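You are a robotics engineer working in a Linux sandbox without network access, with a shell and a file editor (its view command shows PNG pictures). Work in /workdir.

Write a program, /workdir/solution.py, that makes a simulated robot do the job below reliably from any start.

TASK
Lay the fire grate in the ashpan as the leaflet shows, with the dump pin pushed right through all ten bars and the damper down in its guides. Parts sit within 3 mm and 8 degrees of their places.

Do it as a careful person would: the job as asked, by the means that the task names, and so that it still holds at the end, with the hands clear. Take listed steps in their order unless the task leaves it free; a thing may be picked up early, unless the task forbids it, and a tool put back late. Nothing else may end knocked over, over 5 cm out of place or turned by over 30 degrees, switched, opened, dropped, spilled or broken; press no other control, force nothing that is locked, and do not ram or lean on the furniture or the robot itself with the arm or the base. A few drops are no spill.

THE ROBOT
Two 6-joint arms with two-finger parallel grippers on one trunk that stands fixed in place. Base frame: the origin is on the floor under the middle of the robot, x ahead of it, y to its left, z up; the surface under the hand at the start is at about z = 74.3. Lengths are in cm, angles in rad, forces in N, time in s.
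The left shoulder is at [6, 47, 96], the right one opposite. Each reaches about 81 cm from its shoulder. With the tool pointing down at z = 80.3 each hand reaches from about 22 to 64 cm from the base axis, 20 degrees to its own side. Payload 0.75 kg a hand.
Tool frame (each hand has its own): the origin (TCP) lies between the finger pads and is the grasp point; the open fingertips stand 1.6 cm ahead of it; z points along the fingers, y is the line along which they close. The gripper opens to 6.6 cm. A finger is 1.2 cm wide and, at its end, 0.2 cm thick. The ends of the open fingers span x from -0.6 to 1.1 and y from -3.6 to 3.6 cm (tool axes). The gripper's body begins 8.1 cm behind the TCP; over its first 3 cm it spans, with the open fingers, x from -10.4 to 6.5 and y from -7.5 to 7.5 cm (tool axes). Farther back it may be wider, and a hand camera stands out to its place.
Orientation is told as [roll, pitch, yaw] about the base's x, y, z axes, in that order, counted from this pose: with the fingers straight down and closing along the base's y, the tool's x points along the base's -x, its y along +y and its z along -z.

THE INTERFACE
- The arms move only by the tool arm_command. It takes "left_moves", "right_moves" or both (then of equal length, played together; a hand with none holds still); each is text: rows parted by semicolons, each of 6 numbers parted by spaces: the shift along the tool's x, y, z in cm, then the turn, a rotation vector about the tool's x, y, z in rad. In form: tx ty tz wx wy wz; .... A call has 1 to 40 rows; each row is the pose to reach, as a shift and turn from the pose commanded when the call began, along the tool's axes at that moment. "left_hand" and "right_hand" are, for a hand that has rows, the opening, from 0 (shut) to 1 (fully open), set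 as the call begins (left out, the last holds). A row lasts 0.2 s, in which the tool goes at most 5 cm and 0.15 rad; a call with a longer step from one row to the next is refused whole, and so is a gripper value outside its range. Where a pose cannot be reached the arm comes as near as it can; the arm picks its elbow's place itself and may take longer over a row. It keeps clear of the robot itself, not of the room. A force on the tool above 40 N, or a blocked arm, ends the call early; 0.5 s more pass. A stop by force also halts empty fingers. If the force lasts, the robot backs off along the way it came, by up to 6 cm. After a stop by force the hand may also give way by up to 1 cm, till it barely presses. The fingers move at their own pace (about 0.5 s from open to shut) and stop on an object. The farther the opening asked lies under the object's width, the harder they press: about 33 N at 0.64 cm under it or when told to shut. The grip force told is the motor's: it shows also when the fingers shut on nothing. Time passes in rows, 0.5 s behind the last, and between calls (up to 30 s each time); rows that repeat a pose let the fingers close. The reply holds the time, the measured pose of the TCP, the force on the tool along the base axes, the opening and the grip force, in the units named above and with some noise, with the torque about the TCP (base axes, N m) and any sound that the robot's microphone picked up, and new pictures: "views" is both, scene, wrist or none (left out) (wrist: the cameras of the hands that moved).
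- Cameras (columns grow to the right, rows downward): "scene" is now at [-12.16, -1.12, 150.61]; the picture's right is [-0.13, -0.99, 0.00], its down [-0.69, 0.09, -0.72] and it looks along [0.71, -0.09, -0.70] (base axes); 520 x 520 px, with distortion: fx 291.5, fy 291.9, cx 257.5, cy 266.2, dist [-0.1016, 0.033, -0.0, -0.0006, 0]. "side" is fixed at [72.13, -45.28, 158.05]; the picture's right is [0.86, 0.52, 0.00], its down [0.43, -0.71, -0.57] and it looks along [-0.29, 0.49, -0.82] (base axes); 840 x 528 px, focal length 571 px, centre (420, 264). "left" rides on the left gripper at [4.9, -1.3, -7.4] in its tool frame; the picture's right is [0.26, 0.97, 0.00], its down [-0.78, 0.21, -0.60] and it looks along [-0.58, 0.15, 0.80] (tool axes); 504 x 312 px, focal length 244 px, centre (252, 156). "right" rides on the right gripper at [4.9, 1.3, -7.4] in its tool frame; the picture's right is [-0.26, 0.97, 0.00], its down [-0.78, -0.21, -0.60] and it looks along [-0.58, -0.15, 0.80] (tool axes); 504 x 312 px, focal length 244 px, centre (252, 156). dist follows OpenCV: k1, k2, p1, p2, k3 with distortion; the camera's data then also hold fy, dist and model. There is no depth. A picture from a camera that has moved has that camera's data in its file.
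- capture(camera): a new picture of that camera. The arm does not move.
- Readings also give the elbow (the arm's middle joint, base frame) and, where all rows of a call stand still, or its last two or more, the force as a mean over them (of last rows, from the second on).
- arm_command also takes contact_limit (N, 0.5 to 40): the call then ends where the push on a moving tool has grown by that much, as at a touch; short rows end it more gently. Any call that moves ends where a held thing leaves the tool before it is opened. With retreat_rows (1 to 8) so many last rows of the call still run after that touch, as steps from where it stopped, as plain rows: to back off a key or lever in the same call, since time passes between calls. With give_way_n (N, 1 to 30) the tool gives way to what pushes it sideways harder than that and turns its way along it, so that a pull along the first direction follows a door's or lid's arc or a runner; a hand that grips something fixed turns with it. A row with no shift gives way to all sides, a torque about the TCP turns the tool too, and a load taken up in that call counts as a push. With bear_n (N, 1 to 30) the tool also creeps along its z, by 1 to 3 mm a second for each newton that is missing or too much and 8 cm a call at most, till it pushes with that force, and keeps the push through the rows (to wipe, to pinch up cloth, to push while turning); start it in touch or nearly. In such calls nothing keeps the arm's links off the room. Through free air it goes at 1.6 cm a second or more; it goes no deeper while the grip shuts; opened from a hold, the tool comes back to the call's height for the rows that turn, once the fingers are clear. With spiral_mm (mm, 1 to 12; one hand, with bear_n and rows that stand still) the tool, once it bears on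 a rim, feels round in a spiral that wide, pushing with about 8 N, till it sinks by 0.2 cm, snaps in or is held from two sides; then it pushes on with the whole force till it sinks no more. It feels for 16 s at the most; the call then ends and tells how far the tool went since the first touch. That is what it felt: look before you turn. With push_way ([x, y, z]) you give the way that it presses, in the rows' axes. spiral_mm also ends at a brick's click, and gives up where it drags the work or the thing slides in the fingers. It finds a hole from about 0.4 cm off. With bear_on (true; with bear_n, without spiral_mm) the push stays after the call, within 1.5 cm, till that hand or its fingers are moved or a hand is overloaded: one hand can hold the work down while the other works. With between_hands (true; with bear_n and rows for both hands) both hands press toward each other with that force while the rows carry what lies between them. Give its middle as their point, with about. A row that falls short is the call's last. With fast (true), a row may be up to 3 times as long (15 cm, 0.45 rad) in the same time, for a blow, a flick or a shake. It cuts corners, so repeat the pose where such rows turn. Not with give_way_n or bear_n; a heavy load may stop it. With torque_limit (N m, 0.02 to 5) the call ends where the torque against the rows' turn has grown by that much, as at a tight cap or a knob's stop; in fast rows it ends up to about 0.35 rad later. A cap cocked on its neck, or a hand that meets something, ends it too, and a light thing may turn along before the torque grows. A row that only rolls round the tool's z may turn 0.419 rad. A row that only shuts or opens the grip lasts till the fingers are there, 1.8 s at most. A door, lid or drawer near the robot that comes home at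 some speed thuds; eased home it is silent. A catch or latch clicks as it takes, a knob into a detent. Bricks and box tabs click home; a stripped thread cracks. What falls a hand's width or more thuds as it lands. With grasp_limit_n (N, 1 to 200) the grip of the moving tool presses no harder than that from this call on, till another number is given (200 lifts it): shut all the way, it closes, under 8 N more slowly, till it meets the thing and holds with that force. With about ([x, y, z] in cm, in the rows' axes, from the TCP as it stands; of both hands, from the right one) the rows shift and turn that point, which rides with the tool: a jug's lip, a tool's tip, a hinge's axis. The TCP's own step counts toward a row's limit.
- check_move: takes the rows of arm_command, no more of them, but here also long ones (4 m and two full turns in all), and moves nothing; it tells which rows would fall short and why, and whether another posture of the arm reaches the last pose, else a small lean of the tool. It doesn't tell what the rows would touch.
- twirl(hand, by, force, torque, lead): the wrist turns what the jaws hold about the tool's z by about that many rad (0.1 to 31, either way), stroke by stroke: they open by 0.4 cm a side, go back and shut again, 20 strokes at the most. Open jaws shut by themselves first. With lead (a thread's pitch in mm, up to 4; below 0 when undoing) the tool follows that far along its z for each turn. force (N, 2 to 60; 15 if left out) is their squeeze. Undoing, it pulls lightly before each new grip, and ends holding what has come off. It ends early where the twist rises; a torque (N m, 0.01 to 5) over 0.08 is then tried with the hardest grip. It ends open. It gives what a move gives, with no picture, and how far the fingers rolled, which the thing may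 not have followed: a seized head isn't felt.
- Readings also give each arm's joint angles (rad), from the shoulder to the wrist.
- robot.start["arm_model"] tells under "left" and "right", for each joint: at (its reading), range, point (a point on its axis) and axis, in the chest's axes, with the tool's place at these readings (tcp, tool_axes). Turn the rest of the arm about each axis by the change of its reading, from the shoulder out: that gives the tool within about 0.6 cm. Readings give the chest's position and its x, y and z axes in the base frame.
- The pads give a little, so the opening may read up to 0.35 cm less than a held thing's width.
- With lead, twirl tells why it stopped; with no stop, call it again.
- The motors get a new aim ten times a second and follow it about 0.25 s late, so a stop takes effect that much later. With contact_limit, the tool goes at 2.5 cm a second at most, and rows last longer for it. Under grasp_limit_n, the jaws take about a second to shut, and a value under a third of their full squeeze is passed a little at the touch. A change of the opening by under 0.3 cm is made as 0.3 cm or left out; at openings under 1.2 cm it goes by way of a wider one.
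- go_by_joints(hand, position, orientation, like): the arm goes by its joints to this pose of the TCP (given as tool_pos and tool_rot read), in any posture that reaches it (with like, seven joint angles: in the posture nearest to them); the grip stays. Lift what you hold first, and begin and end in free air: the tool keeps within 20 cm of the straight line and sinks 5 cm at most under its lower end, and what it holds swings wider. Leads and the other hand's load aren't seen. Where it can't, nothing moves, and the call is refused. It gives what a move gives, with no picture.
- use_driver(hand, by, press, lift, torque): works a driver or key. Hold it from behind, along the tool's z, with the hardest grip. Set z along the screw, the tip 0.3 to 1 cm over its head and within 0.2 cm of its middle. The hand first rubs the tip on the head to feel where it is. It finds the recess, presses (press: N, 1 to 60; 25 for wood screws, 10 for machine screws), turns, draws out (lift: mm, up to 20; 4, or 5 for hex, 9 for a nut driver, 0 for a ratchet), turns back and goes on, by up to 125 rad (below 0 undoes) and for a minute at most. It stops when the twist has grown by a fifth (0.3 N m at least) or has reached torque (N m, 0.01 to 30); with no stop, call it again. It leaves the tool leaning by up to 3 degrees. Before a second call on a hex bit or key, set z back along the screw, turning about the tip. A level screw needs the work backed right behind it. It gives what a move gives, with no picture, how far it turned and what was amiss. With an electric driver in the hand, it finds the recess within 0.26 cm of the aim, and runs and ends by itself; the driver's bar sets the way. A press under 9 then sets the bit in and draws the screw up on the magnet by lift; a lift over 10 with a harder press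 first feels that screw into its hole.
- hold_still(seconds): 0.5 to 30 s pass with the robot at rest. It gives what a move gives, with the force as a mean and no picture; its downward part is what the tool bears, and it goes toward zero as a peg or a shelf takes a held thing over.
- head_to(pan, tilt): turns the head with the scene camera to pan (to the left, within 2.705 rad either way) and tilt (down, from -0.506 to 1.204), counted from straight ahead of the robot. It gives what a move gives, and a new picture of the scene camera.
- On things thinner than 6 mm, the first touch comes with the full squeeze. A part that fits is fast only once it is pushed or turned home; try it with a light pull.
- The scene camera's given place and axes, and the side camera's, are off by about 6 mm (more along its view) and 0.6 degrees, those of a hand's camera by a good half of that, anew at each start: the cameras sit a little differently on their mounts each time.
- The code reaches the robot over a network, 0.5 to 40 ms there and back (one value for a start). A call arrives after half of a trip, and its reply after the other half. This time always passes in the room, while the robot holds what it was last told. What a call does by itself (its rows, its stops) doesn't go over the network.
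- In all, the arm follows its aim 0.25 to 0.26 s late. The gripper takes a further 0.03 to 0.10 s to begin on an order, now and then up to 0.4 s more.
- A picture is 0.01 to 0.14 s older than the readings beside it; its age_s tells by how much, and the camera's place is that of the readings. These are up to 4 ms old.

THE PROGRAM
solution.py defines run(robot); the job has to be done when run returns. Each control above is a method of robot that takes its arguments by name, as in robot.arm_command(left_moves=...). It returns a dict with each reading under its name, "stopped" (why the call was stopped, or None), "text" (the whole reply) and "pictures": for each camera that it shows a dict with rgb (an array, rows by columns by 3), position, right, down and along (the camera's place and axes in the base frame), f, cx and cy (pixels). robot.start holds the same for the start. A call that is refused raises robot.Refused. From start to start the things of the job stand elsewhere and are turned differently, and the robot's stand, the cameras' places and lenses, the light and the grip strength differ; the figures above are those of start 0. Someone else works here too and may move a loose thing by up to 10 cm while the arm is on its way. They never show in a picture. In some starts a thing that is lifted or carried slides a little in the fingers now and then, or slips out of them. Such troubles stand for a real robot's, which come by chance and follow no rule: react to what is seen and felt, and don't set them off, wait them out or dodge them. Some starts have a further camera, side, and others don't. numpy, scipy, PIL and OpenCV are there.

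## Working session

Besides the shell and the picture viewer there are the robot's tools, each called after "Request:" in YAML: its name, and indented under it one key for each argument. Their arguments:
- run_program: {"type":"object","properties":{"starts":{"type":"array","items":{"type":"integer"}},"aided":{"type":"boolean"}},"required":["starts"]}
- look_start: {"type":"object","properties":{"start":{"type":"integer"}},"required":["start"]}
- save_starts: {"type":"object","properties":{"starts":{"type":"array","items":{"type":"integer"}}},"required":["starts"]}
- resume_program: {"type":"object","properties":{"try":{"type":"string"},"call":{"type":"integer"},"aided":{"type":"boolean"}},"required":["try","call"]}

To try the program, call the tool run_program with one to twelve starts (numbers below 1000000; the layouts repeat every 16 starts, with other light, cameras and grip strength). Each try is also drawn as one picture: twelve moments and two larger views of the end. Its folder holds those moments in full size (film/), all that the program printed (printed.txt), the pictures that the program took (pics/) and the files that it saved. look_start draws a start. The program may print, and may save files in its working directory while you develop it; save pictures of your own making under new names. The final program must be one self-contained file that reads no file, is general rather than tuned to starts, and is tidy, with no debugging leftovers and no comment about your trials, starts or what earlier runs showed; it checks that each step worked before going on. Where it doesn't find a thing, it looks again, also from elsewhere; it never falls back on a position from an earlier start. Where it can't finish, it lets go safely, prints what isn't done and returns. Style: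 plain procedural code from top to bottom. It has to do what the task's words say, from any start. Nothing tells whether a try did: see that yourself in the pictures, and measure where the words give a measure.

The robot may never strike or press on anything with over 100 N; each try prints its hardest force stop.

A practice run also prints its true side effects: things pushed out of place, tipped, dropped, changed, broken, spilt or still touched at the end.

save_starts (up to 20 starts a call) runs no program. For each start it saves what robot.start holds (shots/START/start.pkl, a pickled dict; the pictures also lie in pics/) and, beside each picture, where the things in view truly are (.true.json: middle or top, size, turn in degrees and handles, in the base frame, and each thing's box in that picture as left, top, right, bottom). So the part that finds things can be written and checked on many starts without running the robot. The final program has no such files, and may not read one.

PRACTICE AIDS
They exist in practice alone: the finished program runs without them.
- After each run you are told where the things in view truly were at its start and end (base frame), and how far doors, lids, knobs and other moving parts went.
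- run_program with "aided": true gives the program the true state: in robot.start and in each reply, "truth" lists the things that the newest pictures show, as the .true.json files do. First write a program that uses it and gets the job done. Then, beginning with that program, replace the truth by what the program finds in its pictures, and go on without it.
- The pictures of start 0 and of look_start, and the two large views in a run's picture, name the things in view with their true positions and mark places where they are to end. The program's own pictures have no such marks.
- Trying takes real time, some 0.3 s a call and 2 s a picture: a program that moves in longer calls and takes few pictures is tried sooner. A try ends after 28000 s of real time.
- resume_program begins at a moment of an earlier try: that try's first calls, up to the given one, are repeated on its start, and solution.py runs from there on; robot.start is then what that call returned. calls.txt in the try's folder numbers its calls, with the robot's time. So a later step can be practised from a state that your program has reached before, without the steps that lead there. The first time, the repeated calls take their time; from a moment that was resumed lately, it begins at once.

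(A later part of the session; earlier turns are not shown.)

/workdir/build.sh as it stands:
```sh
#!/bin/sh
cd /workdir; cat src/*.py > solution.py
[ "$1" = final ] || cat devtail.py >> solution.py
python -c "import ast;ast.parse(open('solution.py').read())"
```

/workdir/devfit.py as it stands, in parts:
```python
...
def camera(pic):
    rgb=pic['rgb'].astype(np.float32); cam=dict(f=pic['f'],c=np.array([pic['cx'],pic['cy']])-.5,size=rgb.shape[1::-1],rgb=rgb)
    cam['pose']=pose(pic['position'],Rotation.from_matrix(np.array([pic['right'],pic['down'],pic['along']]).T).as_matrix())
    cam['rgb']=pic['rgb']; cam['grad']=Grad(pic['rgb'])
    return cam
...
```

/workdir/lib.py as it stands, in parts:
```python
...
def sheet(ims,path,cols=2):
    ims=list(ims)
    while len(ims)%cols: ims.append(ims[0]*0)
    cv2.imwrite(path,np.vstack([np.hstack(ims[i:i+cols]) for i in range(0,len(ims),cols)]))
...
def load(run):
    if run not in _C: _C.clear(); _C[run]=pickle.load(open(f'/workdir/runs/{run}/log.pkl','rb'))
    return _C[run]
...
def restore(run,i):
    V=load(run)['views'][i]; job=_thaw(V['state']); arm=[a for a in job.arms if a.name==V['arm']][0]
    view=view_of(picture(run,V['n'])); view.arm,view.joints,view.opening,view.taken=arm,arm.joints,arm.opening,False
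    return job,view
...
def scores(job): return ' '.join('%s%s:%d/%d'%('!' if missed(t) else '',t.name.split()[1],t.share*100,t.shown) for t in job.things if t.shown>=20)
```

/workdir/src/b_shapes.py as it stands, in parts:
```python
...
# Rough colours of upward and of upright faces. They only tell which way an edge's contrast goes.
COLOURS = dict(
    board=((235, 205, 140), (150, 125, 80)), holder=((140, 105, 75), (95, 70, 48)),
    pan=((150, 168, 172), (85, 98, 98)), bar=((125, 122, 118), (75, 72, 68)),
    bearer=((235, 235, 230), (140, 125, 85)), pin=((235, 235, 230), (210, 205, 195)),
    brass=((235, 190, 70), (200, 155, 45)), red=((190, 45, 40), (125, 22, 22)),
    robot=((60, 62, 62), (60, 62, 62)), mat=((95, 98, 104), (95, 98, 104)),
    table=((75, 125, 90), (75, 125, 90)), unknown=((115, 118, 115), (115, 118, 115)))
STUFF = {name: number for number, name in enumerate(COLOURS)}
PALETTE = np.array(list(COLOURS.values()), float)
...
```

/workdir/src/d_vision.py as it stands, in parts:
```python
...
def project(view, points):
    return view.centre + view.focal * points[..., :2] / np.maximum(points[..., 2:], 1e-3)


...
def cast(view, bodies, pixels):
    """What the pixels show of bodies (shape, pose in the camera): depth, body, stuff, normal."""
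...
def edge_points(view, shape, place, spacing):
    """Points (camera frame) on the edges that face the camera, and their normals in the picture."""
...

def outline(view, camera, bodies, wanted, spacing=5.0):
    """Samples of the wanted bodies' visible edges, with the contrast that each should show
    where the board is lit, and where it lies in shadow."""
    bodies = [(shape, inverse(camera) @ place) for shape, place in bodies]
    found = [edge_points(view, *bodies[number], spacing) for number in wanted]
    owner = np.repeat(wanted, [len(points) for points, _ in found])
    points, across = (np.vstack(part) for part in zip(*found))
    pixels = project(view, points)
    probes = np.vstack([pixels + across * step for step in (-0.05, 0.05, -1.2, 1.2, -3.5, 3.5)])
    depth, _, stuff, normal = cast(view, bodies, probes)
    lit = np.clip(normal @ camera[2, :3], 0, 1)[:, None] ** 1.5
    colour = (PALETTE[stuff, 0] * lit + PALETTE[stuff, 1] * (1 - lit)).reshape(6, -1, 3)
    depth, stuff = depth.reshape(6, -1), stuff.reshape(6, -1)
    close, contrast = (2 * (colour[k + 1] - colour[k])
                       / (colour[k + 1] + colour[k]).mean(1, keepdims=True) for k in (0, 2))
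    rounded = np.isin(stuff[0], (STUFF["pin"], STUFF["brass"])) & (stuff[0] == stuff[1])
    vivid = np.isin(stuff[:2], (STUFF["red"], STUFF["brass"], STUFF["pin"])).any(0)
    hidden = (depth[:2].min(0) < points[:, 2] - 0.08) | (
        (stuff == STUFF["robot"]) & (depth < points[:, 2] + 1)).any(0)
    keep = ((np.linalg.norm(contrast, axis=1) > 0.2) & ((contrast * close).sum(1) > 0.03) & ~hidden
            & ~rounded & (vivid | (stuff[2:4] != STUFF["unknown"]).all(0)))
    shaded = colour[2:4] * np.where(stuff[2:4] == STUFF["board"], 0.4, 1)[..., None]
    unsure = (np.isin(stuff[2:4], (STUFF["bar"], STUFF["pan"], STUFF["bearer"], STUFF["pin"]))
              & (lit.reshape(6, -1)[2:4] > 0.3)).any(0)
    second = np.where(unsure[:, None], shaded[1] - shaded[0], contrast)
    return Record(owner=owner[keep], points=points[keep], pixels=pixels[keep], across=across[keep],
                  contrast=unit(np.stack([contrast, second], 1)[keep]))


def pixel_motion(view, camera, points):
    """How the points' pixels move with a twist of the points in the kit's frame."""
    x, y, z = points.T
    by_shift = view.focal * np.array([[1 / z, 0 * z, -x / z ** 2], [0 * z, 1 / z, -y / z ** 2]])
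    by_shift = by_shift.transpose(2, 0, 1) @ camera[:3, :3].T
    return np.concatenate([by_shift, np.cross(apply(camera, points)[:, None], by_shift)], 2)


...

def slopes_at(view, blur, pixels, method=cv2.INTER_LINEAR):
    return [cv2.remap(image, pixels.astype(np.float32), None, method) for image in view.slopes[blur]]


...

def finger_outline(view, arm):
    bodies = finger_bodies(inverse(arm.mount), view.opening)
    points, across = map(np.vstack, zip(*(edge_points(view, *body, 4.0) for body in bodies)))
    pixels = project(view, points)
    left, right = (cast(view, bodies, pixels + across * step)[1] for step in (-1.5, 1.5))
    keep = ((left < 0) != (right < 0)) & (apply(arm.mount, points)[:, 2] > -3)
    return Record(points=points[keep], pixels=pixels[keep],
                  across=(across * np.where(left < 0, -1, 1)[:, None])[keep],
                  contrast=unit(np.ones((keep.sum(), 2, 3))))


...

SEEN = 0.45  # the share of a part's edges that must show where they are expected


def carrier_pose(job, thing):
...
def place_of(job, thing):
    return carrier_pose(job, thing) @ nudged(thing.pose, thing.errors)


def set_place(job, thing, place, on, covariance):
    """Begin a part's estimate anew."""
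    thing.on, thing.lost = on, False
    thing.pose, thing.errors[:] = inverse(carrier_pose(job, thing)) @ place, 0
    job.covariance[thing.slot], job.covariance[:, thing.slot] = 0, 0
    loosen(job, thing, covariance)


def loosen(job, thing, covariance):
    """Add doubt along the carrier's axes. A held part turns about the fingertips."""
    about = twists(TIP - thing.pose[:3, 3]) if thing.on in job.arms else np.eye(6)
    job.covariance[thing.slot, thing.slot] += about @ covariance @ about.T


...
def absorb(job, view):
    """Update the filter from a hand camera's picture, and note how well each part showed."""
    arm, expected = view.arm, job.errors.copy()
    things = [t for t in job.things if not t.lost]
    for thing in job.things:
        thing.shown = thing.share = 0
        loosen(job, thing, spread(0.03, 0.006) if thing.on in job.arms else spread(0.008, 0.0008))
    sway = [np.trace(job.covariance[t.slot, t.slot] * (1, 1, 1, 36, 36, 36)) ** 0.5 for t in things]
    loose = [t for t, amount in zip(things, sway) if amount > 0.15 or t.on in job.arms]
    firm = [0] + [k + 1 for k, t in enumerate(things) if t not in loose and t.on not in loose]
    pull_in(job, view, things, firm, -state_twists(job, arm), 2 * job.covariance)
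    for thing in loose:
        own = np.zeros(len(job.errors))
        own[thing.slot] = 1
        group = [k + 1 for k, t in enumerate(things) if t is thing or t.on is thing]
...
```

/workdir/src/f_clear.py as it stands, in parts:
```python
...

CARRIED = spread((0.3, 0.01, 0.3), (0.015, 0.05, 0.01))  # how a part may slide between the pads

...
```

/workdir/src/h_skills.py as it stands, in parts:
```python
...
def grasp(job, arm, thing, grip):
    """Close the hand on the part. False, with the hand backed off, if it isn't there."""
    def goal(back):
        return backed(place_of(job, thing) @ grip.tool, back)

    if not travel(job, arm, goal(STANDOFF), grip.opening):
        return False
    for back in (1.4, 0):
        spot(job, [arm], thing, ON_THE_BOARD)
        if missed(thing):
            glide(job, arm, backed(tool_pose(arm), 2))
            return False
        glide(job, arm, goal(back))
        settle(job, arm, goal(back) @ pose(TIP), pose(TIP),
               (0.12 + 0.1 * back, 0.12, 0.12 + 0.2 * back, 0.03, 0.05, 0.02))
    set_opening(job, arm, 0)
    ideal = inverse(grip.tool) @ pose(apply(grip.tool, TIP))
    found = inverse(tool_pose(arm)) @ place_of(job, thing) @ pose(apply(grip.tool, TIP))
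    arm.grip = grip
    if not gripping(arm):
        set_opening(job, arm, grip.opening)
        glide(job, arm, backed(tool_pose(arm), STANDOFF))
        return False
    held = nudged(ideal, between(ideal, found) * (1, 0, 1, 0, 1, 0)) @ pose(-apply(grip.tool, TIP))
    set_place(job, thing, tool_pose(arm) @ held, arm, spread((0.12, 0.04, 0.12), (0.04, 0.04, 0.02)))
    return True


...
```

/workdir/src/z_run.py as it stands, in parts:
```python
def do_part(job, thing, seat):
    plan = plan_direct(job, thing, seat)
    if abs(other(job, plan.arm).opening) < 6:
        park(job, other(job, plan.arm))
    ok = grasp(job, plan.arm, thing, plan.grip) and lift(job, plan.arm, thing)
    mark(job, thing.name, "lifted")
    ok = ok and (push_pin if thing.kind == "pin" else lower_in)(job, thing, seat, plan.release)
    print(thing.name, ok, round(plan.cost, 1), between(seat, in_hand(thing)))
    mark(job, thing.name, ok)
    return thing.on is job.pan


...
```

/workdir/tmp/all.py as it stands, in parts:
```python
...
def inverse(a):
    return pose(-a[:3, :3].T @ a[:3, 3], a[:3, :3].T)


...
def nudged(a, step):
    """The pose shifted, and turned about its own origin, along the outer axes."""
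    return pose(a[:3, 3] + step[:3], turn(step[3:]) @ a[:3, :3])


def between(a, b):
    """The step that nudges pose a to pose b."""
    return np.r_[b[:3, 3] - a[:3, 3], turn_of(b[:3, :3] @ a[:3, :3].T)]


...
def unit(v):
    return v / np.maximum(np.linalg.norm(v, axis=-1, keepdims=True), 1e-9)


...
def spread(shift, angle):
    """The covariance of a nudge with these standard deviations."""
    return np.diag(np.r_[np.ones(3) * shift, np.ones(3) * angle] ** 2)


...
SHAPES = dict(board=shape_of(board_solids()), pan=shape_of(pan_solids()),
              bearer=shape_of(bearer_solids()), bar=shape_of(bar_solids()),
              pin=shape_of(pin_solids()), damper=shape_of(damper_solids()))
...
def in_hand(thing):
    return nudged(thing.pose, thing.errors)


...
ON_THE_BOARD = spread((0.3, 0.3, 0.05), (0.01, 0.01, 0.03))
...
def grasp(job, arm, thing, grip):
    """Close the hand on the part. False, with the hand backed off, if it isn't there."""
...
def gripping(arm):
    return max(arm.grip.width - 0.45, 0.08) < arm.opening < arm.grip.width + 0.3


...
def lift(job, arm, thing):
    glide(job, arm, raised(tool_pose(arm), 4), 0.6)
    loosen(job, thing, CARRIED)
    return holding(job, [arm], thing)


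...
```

```bash
cd /workdir && cp -r src tmp/src_a && python - <<'E'
s=open('src/b_shapes.py').read()
a=s.index('COLOURS = dict('); b=s.index('STUFF = ')
s=s[:a]+'''COLOURS = dict(
    board=((215, 185, 138), (130, 105, 70)), holder=((128, 104, 80), (76, 57, 38)),
    pan=((115, 124, 126), (60, 66, 65)), bar=((122, 120, 115), (66, 60, 53)),
    bearer=((215, 215, 205), (105, 96, 80)), pin=((215, 215, 205), (170, 160, 145)),
    brass=((215, 175, 80), (165, 120, 45)), red=((165, 48, 40), (98, 26, 24)),
    robot=((60, 62, 62), (60, 62, 62)), mat=((98, 100, 104), (98, 100, 104)),
    table=((80, 118, 90), (80, 118, 90)), unknown=((115, 118, 115), (115, 118, 115)))
'''+s[b:]
open('src/b_shapes.py','w').write(s)

s=open('src/d_vision.py').read()
a=s.index('def outline('); b=s.index('def pixel_motion')
s=s[:a]+'''def outline(view, camera, bodies, wanted, spacing=5.0):
    """Samples of the wanted bodies' visible edges, with the contrast that each should show.
    Between faces of like brightness shadows decide, and the contrast is left open (0)."""
    bodies = [(shape, inverse(camera) @ place) for shape, place in bodies]
    found = [edge_points(view, *bodies[number], spacing) for number in wanted]
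    owner = np.repeat(wanted, [len(points) for points, _ in found])
    points, across = (np.vstack(part) for part in zip(*found))
    pixels = project(view, points)
    probes = np.vstack([pixels + across * step for step in (-0.05, 0.05, -1.2, 1.2, -3.5, 3.5)])
    depth, _, stuff, normal = (a.reshape(6, len(pixels), *a.shape[1:])
                               for a in cast(view, bodies, probes))
    lit = np.clip(normal @ camera[2, :3], 0, 1)[..., None] ** 1.5
    colour = PALETTE[stuff, 0] * lit + PALETTE[stuff, 1] * (1 - lit)
    close, contrast = (2 * (colour[k + 1] - colour[k])
                       / (colour[k + 1] + colour[k]).mean(1, keepdims=True) for k in (0, 2))
    step = np.abs(depth[0] - depth[1]) > 0.3
    crease = ~step & (stuff[0] == stuff[1])
    hidden = (depth[:2].min(0) < points[:, 2] - 0.08) | (
        (stuff == STUFF["robot"]) & (depth < points[:, 2] + 1)).any(0)
    rounded = crease & np.isin(stuff[0], (STUFF["pin"], STUFF["brass"]))
    sure = ((contrast * close).sum(1) > 0.03) & (stuff[2:4] != STUFF["unknown"]).all(0) & (
        (np.abs(contrast.mean(1)) > np.where(crease, 0.3, 0.54)) | (np.ptp(contrast, axis=1) > 0.6))
    alone = (np.abs(colour[:2] - colour[2:4]).max((0, 2)) < 10) & (
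        step | (np.linalg.norm(close, axis=1) > 0.2))
    keep = ~hidden & ~rounded & (sure | alone)
    return Record(owner=owner[keep], points=points[keep], pixels=pixels[keep], across=across[keep],
                  contrast=(unit(contrast) * sure[:, None])[keep])


'''+s[b:]
a=s.index('def slopes_at('); b=s.index('def finger_outline')
s=s[:a]+'''def rise_at(view, blur, pixels, across, contrast, method=cv2.INTER_LINEAR):
    """How well the picture shows each sample's edge, at each of its trial pixels."""
    du, dv = (cv2.remap(image, pixels.astype(np.float32), None, method) for image in view.slopes[blur])
    slope = du * np.float32(across[:, None, :1]) + dv * np.float32(across[:, None, 1:])
    rise, either = (slope @ np.float32(contrast[..., None]))[..., 0], ~contrast.any(1)
    rise[either] = 0.8 * np.sqrt(np.einsum("ijk,ijk->ij", slope[either], slope[either])) - 0.08
    return rise


def find_edges(view, marks, reach):
    """For each sample the offset of the best edge of its contrast, and that edge's weight."""
    steps = np.arange(-reach - 1, reach + 1.01, 0.5)
    rise = rise_at(view, 0.7, marks.pixels[:, None] + marks.across[:, None] * steps[:, None],
                   marks.across, marks.contrast, cv2.INTER_CUBIC)
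    before, here, after = rise[:, :-2], rise[:, 1:-1], rise[:, 2:]
    weight = np.where((here >= before) & (here > after) & (here > 0.08),
                      here / (np.abs(here) + 0.3), 0)
    best = np.arange(len(rise)), (weight * np.exp(-0.5 * (steps[1:-1] / reach) ** 2)).argmax(1)
    bow = np.minimum((before - 2 * here + after)[best], -1e-6)
    offset = steps[1:-1][best[1]] + 0.25 * (before - after)[best] / bow
    return np.where(weight[best] > 0, offset, 0), weight[best]


def best_twist(job, view, camera, marks, covariance):
    """Try many twists of the samples, narrowing in on the one that lays them on edges."""
    some = job.dice.permutation(len(marks.pixels))[:300]
    root = np.linalg.cholesky(covariance + 1e-10 * np.eye(6))
    motion = pixel_motion(view, camera, marks.points[some]) @ root
    sway = np.einsum("ijk,ijl->kl", motion, motion) / len(some)
    rounds = [(3.0, 1500), (3.0, 700)] * int(np.trace(sway) > 30) + [(1.5, 600), (1.5, 400), (1.5, 300)]
    tries = job.dice.normal(size=(rounds[0][1], 6))
    tries[0] = 0
    for number, (blur, count) in enumerate(rounds):
        rise = rise_at(view, blur, marks.pixels[some, None] + tries @ motion.transpose(0, 2, 1),
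                       marks.across[some], marks.contrast[some])
        score = (rise / (np.abs(rise) + 0.3)).mean(0) - 0.002 * (tries ** 2).sum(1)
        best = tries[np.argsort(-score)[:20]]
        step = blur * (1.2 if number < len(rounds) - 2 else 0.6)
        narrow = np.linalg.inv(np.linalg.cholesky(2 * sway / step ** 2 + 6 * np.eye(6)))
        parents = best[(job.dice.random(count) ** 2 * 20).astype(int)]
        tries = np.vstack([best, parents + job.dice.normal(size=(count, 6)) @ narrow])
    return root @ best[0]


'''+s[b:]
s=s.replace("contrast=unit(np.ones((keep.sum(), 2, 3))))","contrast=unit(np.ones((keep.sum(), 3))))")
open('src/d_vision.py','w').write(s)
E
cat > t7.py <<'E'
from lib import *
ims=[]
for a in sys.argv[2:]:
    job,view=restore(sys.argv[1],int(a)); H={t.name:in_hand(t) for t in job.things if t.on in job.arms}; t0=time.time(); absorb(job,view)
    print(a,view.taken,scores(job),[(t.name,between(np.eye(4),place_of(job,t)),between(H[t.name],in_hand(t))) for t in job.things if t.name in H],round(time.time()-t0,2))
    im=cv2.resize(view.rgb[...,::-1],None,fx=1.6,fy=1.6,interpolation=cv2.INTER_CUBIC)
    for p,m,c in zip(view.marks.pixels,view.met,view.marks.contrast.any(1)):
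        cv2.circle(im,tuple(int(round(v)) for v in ((p+0.5)*1.6-0.5)*4),4,((0,255,0) if c else (255,255,0)) if m else ((0,0,255) if c else (255,0,255)),-1,cv2.LINE_AA,2)
    ims.append(np.ascontiguousarray(im[::-1,::-1]))
sheet(ims,'tmp/m.png')
E
python t7.py 013_start10 55 56 57 54
```

```text
55 True 0:82/121 1:82/56 4:48/91 5:76/56 6:100/70 7:100/94 [('bar 4', array([ -0.138, -15.673,   4.871,   0.015,   0.031,   0.021]), array([-0.018, -0.011, -0.155, -0.015,  0.023, -0.017]))] 0.21
56 True 0:86/195 1:93/86 2:66/56 3:95/71 4:89/64 [('bar 4', array([-0.098, -2.431,  9.043, -0.001, -0.055, -0.003]), array([ 0.017, -0.012,  0.214,  0.   , -0.054, -0.001]))] 0.2
57 True 0:91/199 1:83/145 2:68/90 3:77/45 4:69/88 5:98/64 6:100/46 7:100/21 [('bar 4', array([ 0.12 , -2.4  ,  9.09 , -0.013, -0.073, -0.021]), array([-0.184,  0.018,  0.192,  0.013, -0.072,  0.017]))] 0.27
54 True 0:100/26 4:54/97 5:90/71 6:100/76 7:100/69 [] 0.25
```

View /workdir/tmp/m.png

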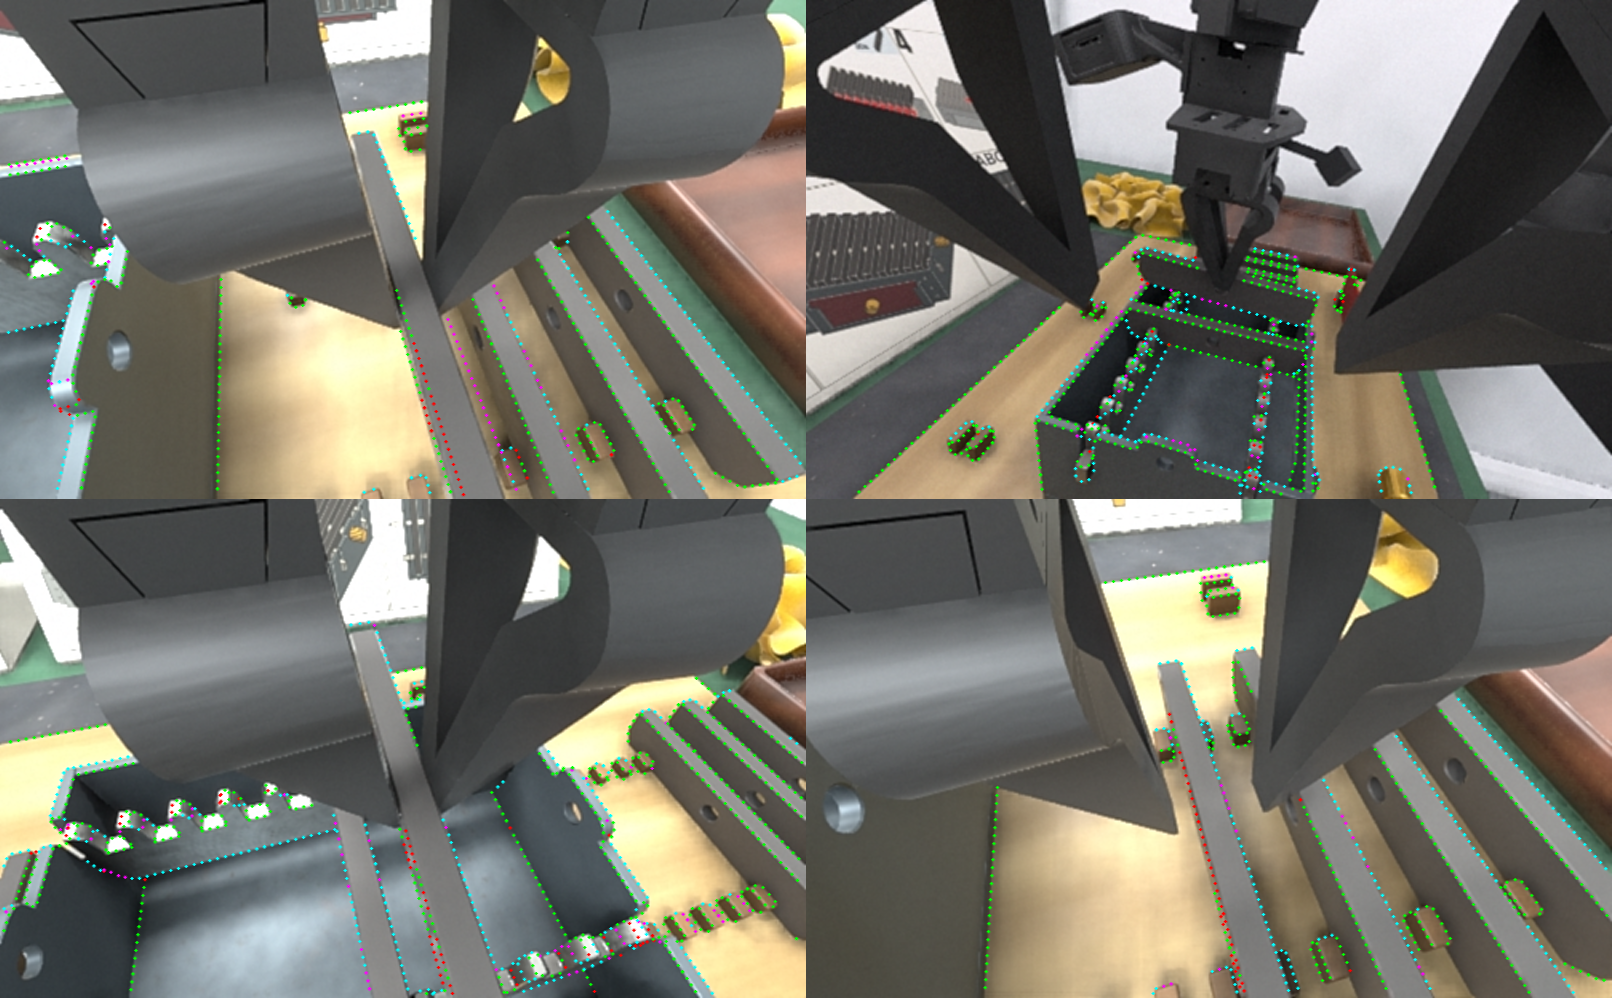

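```bash
cd /workdir && cat > t8.py <<'E'
from lib import *
# t8.py RUN id x0 y0 x1 y1 scale (in the flipped picture) ... raw | marks
ims=[]; A=sys.argv[2:]
while A:
    a,x0,y0,x1,y1,sc=map(int,A[:6]); A=A[6:]
    job,view=restore(sys.argv[1],a); absorb(job,view)
    im=cv2.resize(view.rgb[...,::-1],None,fx=sc,fy=sc,interpolation=cv2.INTER_CUBIC); raw=im.copy()
    for p,m,c in zip(view.marks.pixels,view.met,view.marks.contrast.any(1)):
        cv2.circle(im,tuple(int(round(v)) for v in ((p+0.5)*sc-0.5)*4),5,((0,255,0) if c else (255,255,0)) if m else ((0,0,255) if c else (255,0,255)),-1,cv2.LINE_AA,2)
    ims+=[i[::-1,::-1][y0*sc:y1*sc,x0*sc:x1*sc] for i in(raw,im)]
cv2.imwrite('tmp/m.png',np.hstack(ims))
E
python t8.py 013_start10 54 215 160 295 312 5 55 235 160 315 312 5
```

```text
(no output)
```

View /workdir/tmp/m.png

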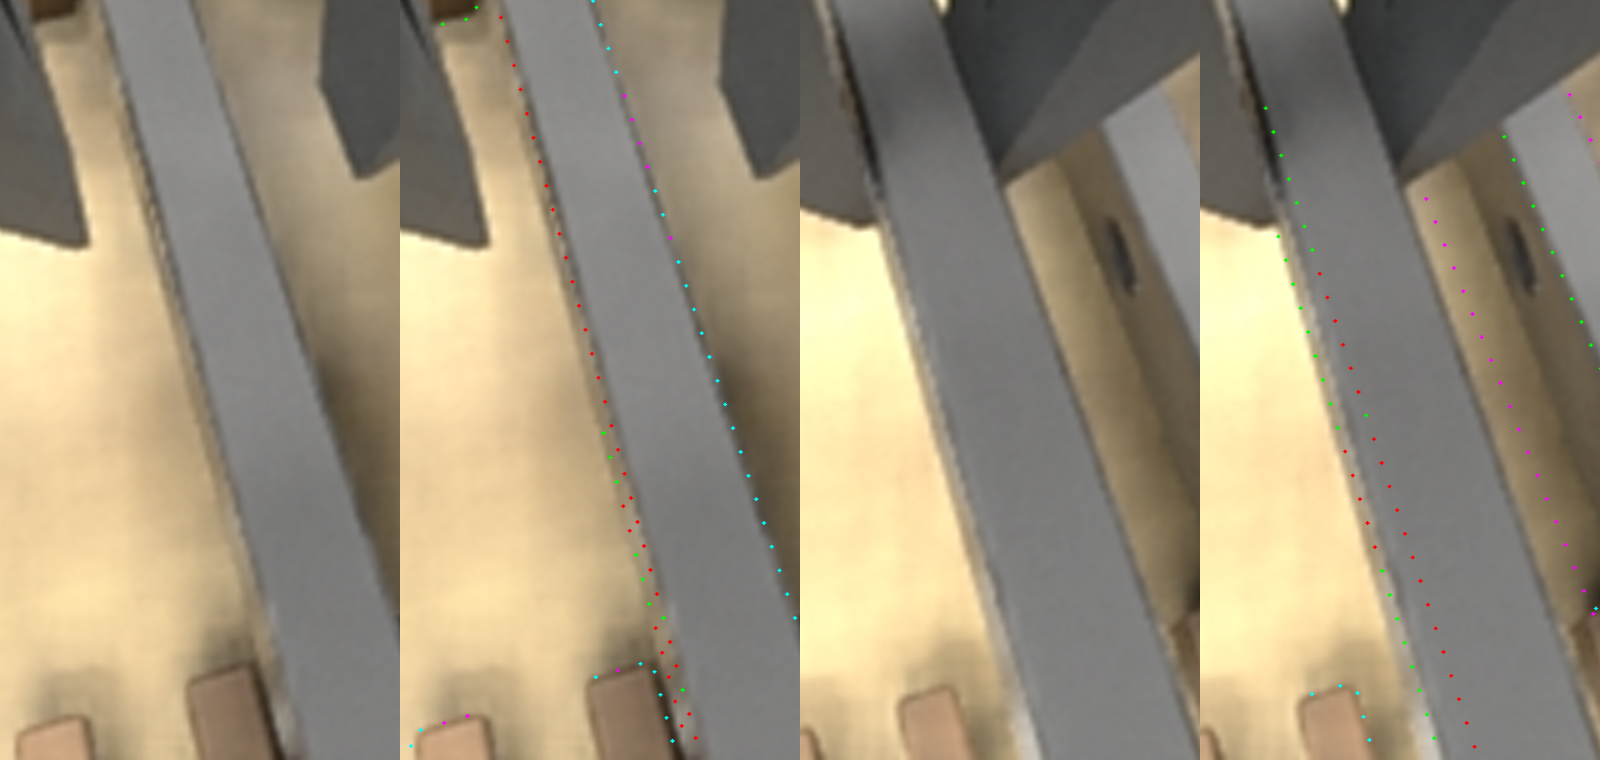

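```bash
cd /workdir && python - <<'E'
s=open('src/d_vision.py').read()
s=s.replace("""    sure = ((contrast * close).sum(1) > 0.03) & (stuff[2:4] != STUFF["unknown"]).all(0) & (
""","""    plain = (np.abs((normal[2:4] * unit(points)).sum(2)) > 0.2).all(0)
    sure = ((contrast * close).sum(1) > 0.03) & plain & (stuff[2:4] != STUFF["unknown"]).all(0) & (
""")
s=s.replace(""" & plain & (stuff[2:4] != STUFF["unknown"]).all(0) & (""",""" & plain & (""")
s=s.replace("""    plain = (np.abs((normal[2:4] * unit(points)).sum(2)) > 0.2).all(0)
""","""    plain = ((np.abs((normal[2:4] * unit(points)).sum(2)) > 0.2)
             & (stuff[2:4] != STUFF["unknown"])).all(0)
""")
s=s.replace("""    Between faces of like brightness shadows decide, and the contrast is left open (0).\"\"\"""","""    It is left open (0) between faces of like brightness, and at grazing faces, which mirror.\"\"\"""")
s=s.replace("""loosen(job, thing, spread(0.03, 0.006) if thing.on in job.arms else spread(0.008, 0.0008))""","""loosen(job, thing, IN_HAND_DRIFT if thing.on in job.arms else spread(0.008, 0.0008))""")
s=s.replace("""where they are expected
""","""where they are expected
IN_HAND_DRIFT = spread((0.03, 0.008, 0.03), (0.003, 0.008, 0.003))
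""")
open('src/d_vision.py','w').write(s)
s=open('src/h_skills.py').read()
s=s.replace("spread((0.12, 0.04, 0.12), (0.04, 0.04, 0.02))","spread((0.12, 0.03, 0.12), (0.02, 0.04, 0.01))")
open('src/h_skills.py','w').write(s)
s=open('src/f_clear.py').read()
s=s.replace("(0.015, 0.05, 0.01))  #","(0.005, 0.05, 0.005))  #")
open('src/f_clear.py','w').write(s)
E
python t7.py 013_start10 55 56 57 54
cat > t9.py <<'E'
from lib import *
# share of parts at the right place, and displaced, with tight doubt
R=[]
for run in sys.argv[1:]:
    D=load(run)
    for i in range(20,len(D['views'])-4):
        job,view=restore(run,i); absorb(job,view)
        for t in job.things:
            if t.shown>=20: R.append((0,t.kind,t.share,t.shown))
        c=[t for t in job.things[1:] if t.shown>=20]
        if not c: continue
        t=c[i%len(c)]; P=place_of(job,t); set_place(job,t,nudged(P,np.r_[unit(job.dice.normal(size=3)+np.random.randn(3))*(1,1,.3)*np.random.uniform(2,4),0,0,np.random.randn()*.2]),t.on,spread(.3,.03)); absorb(job,view)
        if t.shown>=20: R.append((1,t.kind,t.share,t.shown))
for k in SHAPES:
    for w in(0,1):
        a=[r[2] for r in R if r[0]==w and r[1]==k]
        if a: print(k,w,len(a),np.percentile(a,[0,3,10,50,90,97,100]))
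E
python t9.py 012_start10 013_start10 013_start13
```

```text
55 True 0:82/121 1:80/56 4:90/84 5:76/56 6:100/70 7:100/94 [('bar 4', array([ -0.109, -15.652,   4.733,  -0.007,   0.011,   0.002]), array([-0.046,  0.01 , -0.017,  0.006,  0.003,  0.002]))] 0.22
56 True 0:86/195 1:92/85 2:66/56 3:95/71 4:89/64 [('bar 4', array([-0.099, -2.431,  9.044, -0.   , -0.055, -0.003]), array([ 0.018, -0.011,  0.213,  0.   , -0.054, -0.001]))] 0.21
57 True 0:92/198 1:83/145 2:71/88 3:80/45 4:72/83 5:98/65 6:100/46 7:100/22 [('bar 4', array([-0.007, -2.409,  9.003, -0.013, -0.055, -0.023]), array([-0.053,  0.008,  0.273,  0.014, -0.053,  0.019]))] 0.28
54 True 0:100/26 4:75/95 5:91/72 6:100/76 7:100/69 [] 0.27
pan 0 76 [0.659 0.704 0.82  0.874 0.939 0.95  1.   ]
bearer 0 150 [0.519 0.625 0.672 0.808 0.918 0.943 0.978]
bearer 1 54 [0.059 0.113 0.157 0.342 0.687 0.744 0.884]
bar 0 205 [0.493 0.737 0.85  1.    1.    1.    1.   ]
bar 1 24 [0.    0.034 0.108 0.353 0.844 0.909 0.918]
damper 0 13 [0.727 0.727 0.727 0.864 0.909 0.909 0.909]
damper 1 2 [0.303 0.304 0.306 0.318 0.33  0.332 0.333]
```

```bash
cd /workdir && sed -i 's/^SEEN = 0.45/SEEN = 0.5/' src/d_vision.py && python - <<'E'
s=open('src/z_run.py').read()
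s=s.replace("""    ok = grasp(job, plan.arm, thing, plan.grip) and lift(job, plan.arm, thing)
""","""    was = place_of(job, thing)
    ok = grasp(job, plan.arm, thing, plan.grip) and lift(job, plan.arm, thing)
    if not ok and not gripping(plan.arm):
        set_place(job, thing, was, None, ON_THE_BOARD)
        ok = grasp(job, plan.arm, thing, plan.grip) and lift(job, plan.arm, thing)
""")
open('src/z_run.py','w').write(s)
E
./build.sh
```

```text
(no output)
```

Request:
run_program:
  starts: [10,13]
  aided: true

```text
start 10: the program ran to its end; ended at 386 s after 251 calls; force stops 0; side effects: grate bar0 is still touched; picture: runs/014_start10/film.png
truly, at the start (base frame, cm): notched bearer middle [58.5, 8.5, 77.4], turned -90.0 degrees; notched bearer middle [58.5, -18.5, 77.4], turned -90.0 degrees; fire bar middle [46.0, 7.8, 76.7], turned -90.0 degrees; fire bar middle [46.0, 10.7, 76.7], turned -90.0 degrees; fire bar middle [46.0, 13.6, 76.7], turned -90.0 degrees; fire bar middle [46.0, 16.5, 76.7], turned -90.0 degrees; fire bar middle [46.0, 19.4, 76.7], turned -90.0 degrees; fire bar middle [46.0, -17.8, 76.7], turned -90.0 degrees; fire bar middle [46.0, -20.7, 76.7], turned -90.0 degrees; fire bar middle [46.0, -23.6, 76.7], turned -90.0 degrees; fire bar middle [46.0, -26.5, 76.7], turned -90.0 degrees; fire bar middle [46.0, -29.4, 76.7], turned -90.0 degrees; damper middle [33.4, -20.0, 77.7], turned -90.0 degrees; dump pin middle [33.4, 8.5, 77.2], turned 0.0 degrees; ashpan middle [45.6, -5.0, 79.0], turned -90.0 degrees; grate kit board middle [46.0, -5.0, 75.9], turned -90.0 degrees
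truly, at the end (base frame, cm): notched bearer middle [42.0, -5.0, 79.6], turned -90.0 degrees; notched bearer middle [50.0, -5.0, 79.6], turned -90.0 degrees; fire bar middle [46.0, -4.1, 83.9], turned -90.0 degrees; fire bar middle [46.0, 10.7, 76.7], turned -90.0 degrees; fire bar middle [46.0, 13.6, 76.7], turned -90.0 degrees; fire bar middle [46.0, 16.5, 76.7], turned -90.0 degrees; fire bar middle [46.0, 19.4, 76.7], turned -90.0 degrees; fire bar middle [46.0, -5.8, 81.3], turned 90.0 degrees; fire bar middle [46.1, -7.4, 81.3], turned 90.0 degrees; fire bar middle [46.1, -9.1, 81.3], turned -90.0 degrees; fire bar middle [46.0, -10.8, 81.3], turned -90.0 degrees; fire bar middle [45.9, -12.4, 81.3], turned 90.0 degrees; damper middle [33.4, -20.0, 77.6], turned -90.0 degrees; dump pin middle [33.4, 8.5, 77.2], turned 0.0 degrees; ashpan middle [45.6, -5.0, 79.0], turned -90.0 degrees; grate kit board middle [46.0, -5.0, 75.9], turned -90.0 degrees
right 5
left 5
bearer 1 True 0.3 [ 0.05   0.035  0.001  0.001 -0.002  0.004]
bearer 2 True 1.0 [-0.033  0.027  0.01  -0.    -0.003  0.001]
bar 3 True 1.8 [ 0.011  0.049  0.012  0.003 -0.033 -3.138]
bar 4 True 1.2 [ 0.033  0.079 -0.009  0.007 -0.021 -3.139]
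bar 5 True 1.1 [ 0.014  0.037  0.004 -0.004  0.001 -0.01 ]
bar 6 True 1.4 [-0.014  0.016  0.016 -0.002 -0.    -0.002]
bar 7 True 1.9 [-0.017  0.052 -0.01  -0.001  0.011  3.141]
bar 8 False 5.6 [-0.435 -0.855 -3.725 -0.006 -2.756 -0.015]

start 13: the program ran to its end; ended at 586 s after 363 calls; force stops 0; side effects: grate pin is still touched; picture: runs/014_start13/film.png
truly, at the start (base frame, cm): notched bearer middle [58.5, 13.5, 77.4], turned -90.0 degrees; notched bearer middle [58.5, -13.5, 77.4], turned -90.0 degrees; fire bar middle [46.0, 12.8, 76.7], turned -90.0 degrees; fire bar middle [46.0, 15.7, 76.7], turned -90.0 degrees; fire bar middle [46.0, 18.6, 76.7], turned -90.0 degrees; fire bar middle [46.0, 21.5, 76.7], turned -90.0 degrees; fire bar middle [46.0, 24.4, 76.7], turned -90.0 degrees; fire bar middle [46.0, -12.8, 76.7], turned -90.0 degrees; fire bar middle [46.0, -15.7, 76.7], turned -90.0 degrees; fire bar middle [46.0, -18.6, 76.7], turned -90.0 degrees; fire bar middle [46.0, -21.5, 76.7], turned -90.0 degrees; fire bar middle [46.0, -24.4, 76.7], turned -90.0 degrees; damper middle [33.4, -15.0, 77.7], turned -90.0 degrees; dump pin middle [33.4, 13.5, 77.2], turned 0.0 degrees; ashpan middle [45.6, 0.0, 79.0], turned -90.0 degrees; grate kit board middle [46.0, 0.0, 75.9], turned -90.0 degrees
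truly, at the end (base frame, cm): notched bearer middle [42.0, -0.1, 79.6], turned -90.0 degrees; notched bearer middle [50.0, -0.1, 79.6], turned -90.0 degrees; fire bar middle [46.1, 0.7, 81.3], turned -90.0 degrees; fire bar middle [46.0, 2.5, 81.3], turned 90.0 degrees; fire bar middle [46.1, 4.1, 81.3], turned 90.0 degrees; fire bar middle [46.1, 5.8, 81.3], turned -90.0 degrees; fire bar middle [46.0, 7.4, 81.3], turned 90.0 degrees; fire bar middle [46.0, -0.8, 81.3], turned -90.0 degrees; fire bar middle [45.9, -2.5, 81.3], turned 90.0 degrees; fire bar middle [46.0, -4.2, 81.3], turned 90.0 degrees; fire bar middle [46.0, -5.8, 81.3], turned 90.0 degrees; fire bar middle [46.0, -7.5, 81.3], turned 90.0 degrees; damper middle [33.4, -15.0, 77.6], turned -90.0 degrees; dump pin middle [33.5, 13.6, 81.4], turned 1.0 degrees; ashpan middle [45.6, 0.0, 79.0], turned -90.0 degrees; grate kit board middle [46.0, 0.0, 75.9], turned -90.0 degrees
right 5
left 5
bearer 1 True 0.9 [-0.008 -0.032  0.025  0.001 -0.006 -0.001]
bearer 2 True 0.5 [-0.036  0.044  0.009 -0.001 -0.003 -0.001]
bar 3 True 1.9 [-0.007  0.026  0.014 -0.006  0.001 -0.003]
bar 4 True 2.0 [-0.015  0.005  0.004 -0.004  0.005  3.139]
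bar 5 True 1.8 [ 0.012  0.003  0.023 -0.     0.004  3.135]
bar 6 True 1.7 [ 0.032  0.043  0.009 -0.003  0.003  3.14 ]
bar 7 True 1.8 [ 0.016  0.01   0.008 -0.001 -0.001  3.141]
bar 8 True 3.9 [-0.004 -0.004 -0.007 -0.009  0.002 -0.001]
bar 9 True 2.1 [-0.013  0.     0.023 -0.001  0.013 -3.14 ]
bar 10 True 1.8 [ 0.011 -0.025  0.023 -0.002  0.005 -3.139]
bar 11 True 1.7 [ 0.003 -0.04   0.024 -0.012  0.     0.002]
bar 12 True 1.9 [-0.009 -0.019  0.03   0.001 -0.02   3.141]
pin 13 False 0.3 [-9.273 -0.241 -1.1    1.966 -1.87  -0.088]
```

```bash
cd /workdir; sed -n '/bar 12 True/,$p' runs/014_start13/trace.txt | cut -c1-200; echo; sed -n '/bar 7 True/,$p' runs/014_start10/trace.txt | cut -c1-200 | grep -v "spot LOOK"
```

```text
349 MARK bar 12 True cpu 79
351 l do_part/park/go_to 33 tip [-19.18  39.84  25.34] miss [-0.17 -0.05 -0.41] [ 2  3 11  3 -6 -1] o 1.52 t 565.9 
352 r grasp/travel/go_to 13 tip [-13.35   2.42   3.69] miss [0.14 0.14 0.3 ] [-2 -5  0  2 -7 -9] o 2.96 t 569.7 
353 r do_part/grasp/spot LOOK 353 #152  [ 0.03  0.03 -0.06] 0:77/149 2:95/41 8:74/27 9:100/34 13:84/45
354 r do_part/grasp/glide 3 tip [-12.67   3.21   2.7 ] miss [-0.14 -0.13 -0.1 ] [ 2 -2  7 -8 -2 13] o 2.96 t 571.8 
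355 r do_part/grasp/settle 1 tip [-12.72   3.07   2.65] miss [-0.09  0.01 -0.03] [ 1  1 -2  3  4 -4] o 2.96 t 572.9 
356 r do_part/grasp/spot LOOK 356 #153  [ 0.02  0.02 -0.01] 0:70/130 2:97/38 13:85/41
357 r do_part/grasp/glide 3 tip [-12.49   3.51   1.36] miss [ 0.02  0.05 -0.03] [ 0  2 -3  1  1 -3] o 2.96 t 574.8 
358 r do_part/grasp open 0 -> 1.48 force 29.0
359 r do_part/lift/glide 7 tip [-12.55   3.47   5.09] miss [0.08 0.12 0.3 ] [ 0 -4 -2 -3  0  2] o 1.48 t 578.6 
360 r lift/holding/spot LOOK 360 #154  [ 0.02  0.01 -0.  ] 0:78/169 8:83/31 9:97/45 10:92/54 11:100/45 12:82/28 13:69/33
360       held pin 13 at [-12.524  13.517   5.488   0.004   0.002  -0.01 ] change [-0.055 -0.041  0.026  0.003 -0.001  0.003] truth-est [-0.08 -0.12 -0.09]
360 MARK pin 13 lifted cpu 81
362 l post_watcher/travel/go_to 23 tip [ 1.46  2.28 12.35] miss [-0.07 -0.02 -0.06] [ 1  0  3  1 -1  3] o 6.56 t 586.4 
362 MARK pin 13 False cpu 82
362 MARK end cpu 82

207 MARK bar 7 True cpu 44
209 r do_part/park/go_to 35 tip [-19.48 -35.03  25.14] miss [-0.03  0.13 -0.15] [ 8  9 -1 -2  2  4] o 1.6 t 338.6 
210 l grasp/travel/go_to 20 tip [-2.18 13.09  3.94] miss [ 0.15 -0.27  0.27] [ 2 -2 -5 -4 -4 -3] o 2.26 t 343.8 
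212 l do_part/grasp/glide 3 tip [-1.36 12.45  3.01] miss [-0.13  0.37 -0.27] [ 0 -1 11 -7  0  4] o 2.26 t 345.6 
213 l do_part/grasp/settle 1 tip [-1.29 12.7   2.97] miss [-0.19  0.11 -0.23] [ 0  4 -1  8  8 -3] o 2.26 t 346.7 
214 l do_part/grasp/settle 1 tip [-1.44 12.83  2.76] miss [-0.02 -0.01 -0.04] [ 1  0  1 -1 -2 -1] o 2.26 t 347.9 
216 l do_part/grasp/glide 3 tip [-1.13 12.83  1.33] miss [0.11 0.   0.09] [-2  0 -2  2  0 -1] o 2.26 t 349.7 
217 l do_part/grasp/settle 1 tip [-0.92 12.76  1.34] miss [-0.08  0.07  0.03] [ 1 -1  1 -1  5 -4] o 2.26 t 350.9 
218 l do_part/grasp open 0 -> 0.82 force 30.6
219 l do_part/lift/glide 7 tip [-1.25 13.12  4.38] miss [ 0.34 -0.35  0.96] [  0 -14  -4  -4  -4   4] o 0.82 t 354.7 
220       held bar 8 at [-0.023 13.143  4.164  0.031  0.07   0.015] change [-0.301 -0.006  0.109 -0.019  0.053 -0.006] truth-est [-0.28 -0.04  0.04]
220 MARK bar 8 lifted cpu 47
222 r post_watcher/travel/go_to 21 tip [ -2.58 -12.69  16.22] miss [ 0.12 -0.17 -0.03] [-4  1  0 -1  1  0] o 6.59 t 361.6 
223 l lower_in/travel/go_to 11 tip [-1.18  1.05  9.47] miss [-0.08 -0.19 -0.38] [  3   6   2  -3 -10   1] o 0.82 t 364.8 
225       held bar 8 at [-0.196  1.027  9.357 -0.128 -0.046  0.011] change [ 0.21  -0.001 -0.081  0.    -0.048  0.   ] truth-est [-0.   -0.03  0.04]
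225       held bar 8 at [-0.188  1.04   9.361 -0.135 -0.049  0.001] change [ 0.015 -0.006 -0.022  0.01  -0.001  0.005] truth-est [-0.01 -0.04  0.04]
226 l lower_in/steer/glide 4 tip [-0.98  0.78  7.78] miss [-0.02  0.08  0.04] [-1 -1  0  3  4 -2] o 0.82 t 367.2 
228       held bar 8 at [-0.047  0.756  7.647 -0.127 -0.007  0.   ] change [ 0.021  0.002 -0.018 -0.002 -0.003  0.001] truth-est [-0.05 -0.06  0.05]
228       held bar 8 at [-0.047  0.722  7.663 -0.14  -0.006 -0.   ] change [ 0.006 -0.013 -0.002  0.012  0.    -0.004] truth-est [-0.05 -0.02  0.04]
229 l lower_in/steer/glide 3 tip [-0.58  0.87  7.06] miss [-0.39  0.01 -0.61] [4 9 0 3 5 0] o 0.82 t 369.4 
231       held bar 8 at [ 0.352  0.826  6.926 -0.136 -0.006  0.002] change [ 0.008 -0.    -0.    -0.001  0.005  0.   ] truth-est [-0.05  0.07 -0.03]
231       held bar 8 at [ 0.347  0.846  6.909 -0.14  -0.002 -0.   ] change [0.006 0.    0.    0.005 0.004 0.   ] truth-est [-0.05  0.05 -0.01]
232 l do_part/lower_in/glide 5 tip [-0.85  1.08  8.17] miss [ 0.27 -0.19  0.92] [ -2 -11  -5  -2  -3   3] o 0.82 t 372.1 
234       held bar 8 at [ 0.015  1.033  7.993 -0.124  0.013 -0.002] change [ 0.064  0.001  0.018 -0.001  0.003 -0.   ] truth-est [-0.02 -0.03  0.01]
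234       held bar 8 at [ 0.018  1.031  7.997 -0.126  0.013 -0.003] change [-0.011  0.    -0.02   0.002 -0.001 -0.   ] truth-est [-0.02 -0.03  0.  ]
235 l lower_in/steer/glide 1 tip [-0.96  0.84  7.84] miss [ 0.07  0.03 -0.03] [-1  4 -6  0  5  1] o 0.82 t 373.9 
237       held bar 8 at [-0.082  0.799  7.699 -0.129 -0.001 -0.002] change [-0.003  0.001  0.     0.    -0.    -0.   ] truth-est [0.08 0.   0.  ]
237       held bar 8 at [-0.064  0.805  7.708 -0.13  -0.003 -0.003] change [ 0.011 -0.001  0.009  0.002 -0.001  0.   ] truth-est [ 0.06 -0.   -0.01]
238 l lower_in/steer/glide 3 tip [-0.76  0.7   7.28] miss [-0.14  0.18 -0.81] [  0   5  14   1 -11  -5] o 0.82 t 376.0 
240       held bar 8 at [ 0.095  0.662  7.127 -0.135 -0.002  0.005] change [ 0.011 -0.001 -0.007 -0.001  0.006  0.   ] truth-est [ 0.    0.04 -0.03]
240       held bar 8 at [ 0.081  0.671  7.117 -0.137  0.001  0.004] change [ 0.001 -0.001  0.006  0.002  0.003 -0.   ] truth-est [ 0.02  0.03 -0.02]
241 l do_part/lower_in/glide 4 tip [-0.85  0.83  8.33] miss [ 0.07 -0.12  0.79] [  0 -14   3   1  -3  -3] o 0.82 t 378.5 
243       held bar 8 at [-0.02   0.796  8.149 -0.126  0.015  0.008] change [ 0.025  0.001  0.005 -0.001  0.007 -0.   ] truth-est [ 0.02  0.   -0.05]
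243       held bar 8 at [-0.014  0.792  8.149 -0.129  0.014  0.009] change [-0.008 -0.003 -0.024  0.001 -0.001 -0.002] truth-est [ 0.01  0.01 -0.05]
244 l lower_in/steer/glide 2 tip [-0.83  0.85  7.8 ] miss [-0.03  0.03  0.01] [ 1  4 -8 -2 10  1] o 0.82 t 380.4 
246       held bar 8 at [ 0.     0.806  7.667 -0.131 -0.    -0.003] change [ 0.001  0.001 -0.004 -0.001  0.001 -0.   ] truth-est [ 0.1  -0.01  0.03]
246       held bar 8 at [ 0.002  0.813  7.662 -0.132 -0.001 -0.004] change [ 0.001 -0.001  0.002  0.001 -0.001 -0.001] truth-est [ 0.1  -0.01  0.04]
247 l lower_in/steer/glide 3 tip [-0.74  0.9   7.02] miss [-0.12 -0.02 -0.56] [  1  14 -12   4   7   0] o 0.82 t 382.6 
249       held bar 8 at [ 0.105  0.851  6.883 -0.133 -0.007 -0.003] change [-0.003  0.     0.005 -0.001  0.002  0.   ] truth-est [0.1  0.05 0.02]
249       held bar 8 at [ 0.116  0.849  6.881 -0.134 -0.005 -0.004] change [ 0.009  0.001 -0.003  0.001  0.002  0.   ] truth-est [0.08 0.05 0.02]
250 l do_part/lower_in/glide 5 tip [-0.82  0.88  8.6 ] miss [0.1  0.01 0.5 ] [ -2 -18  20  -1 -16   3] o 0.82 t 385.6 
250 MARK bar 8 False cpu 54
250 MARK end cpu 54
```

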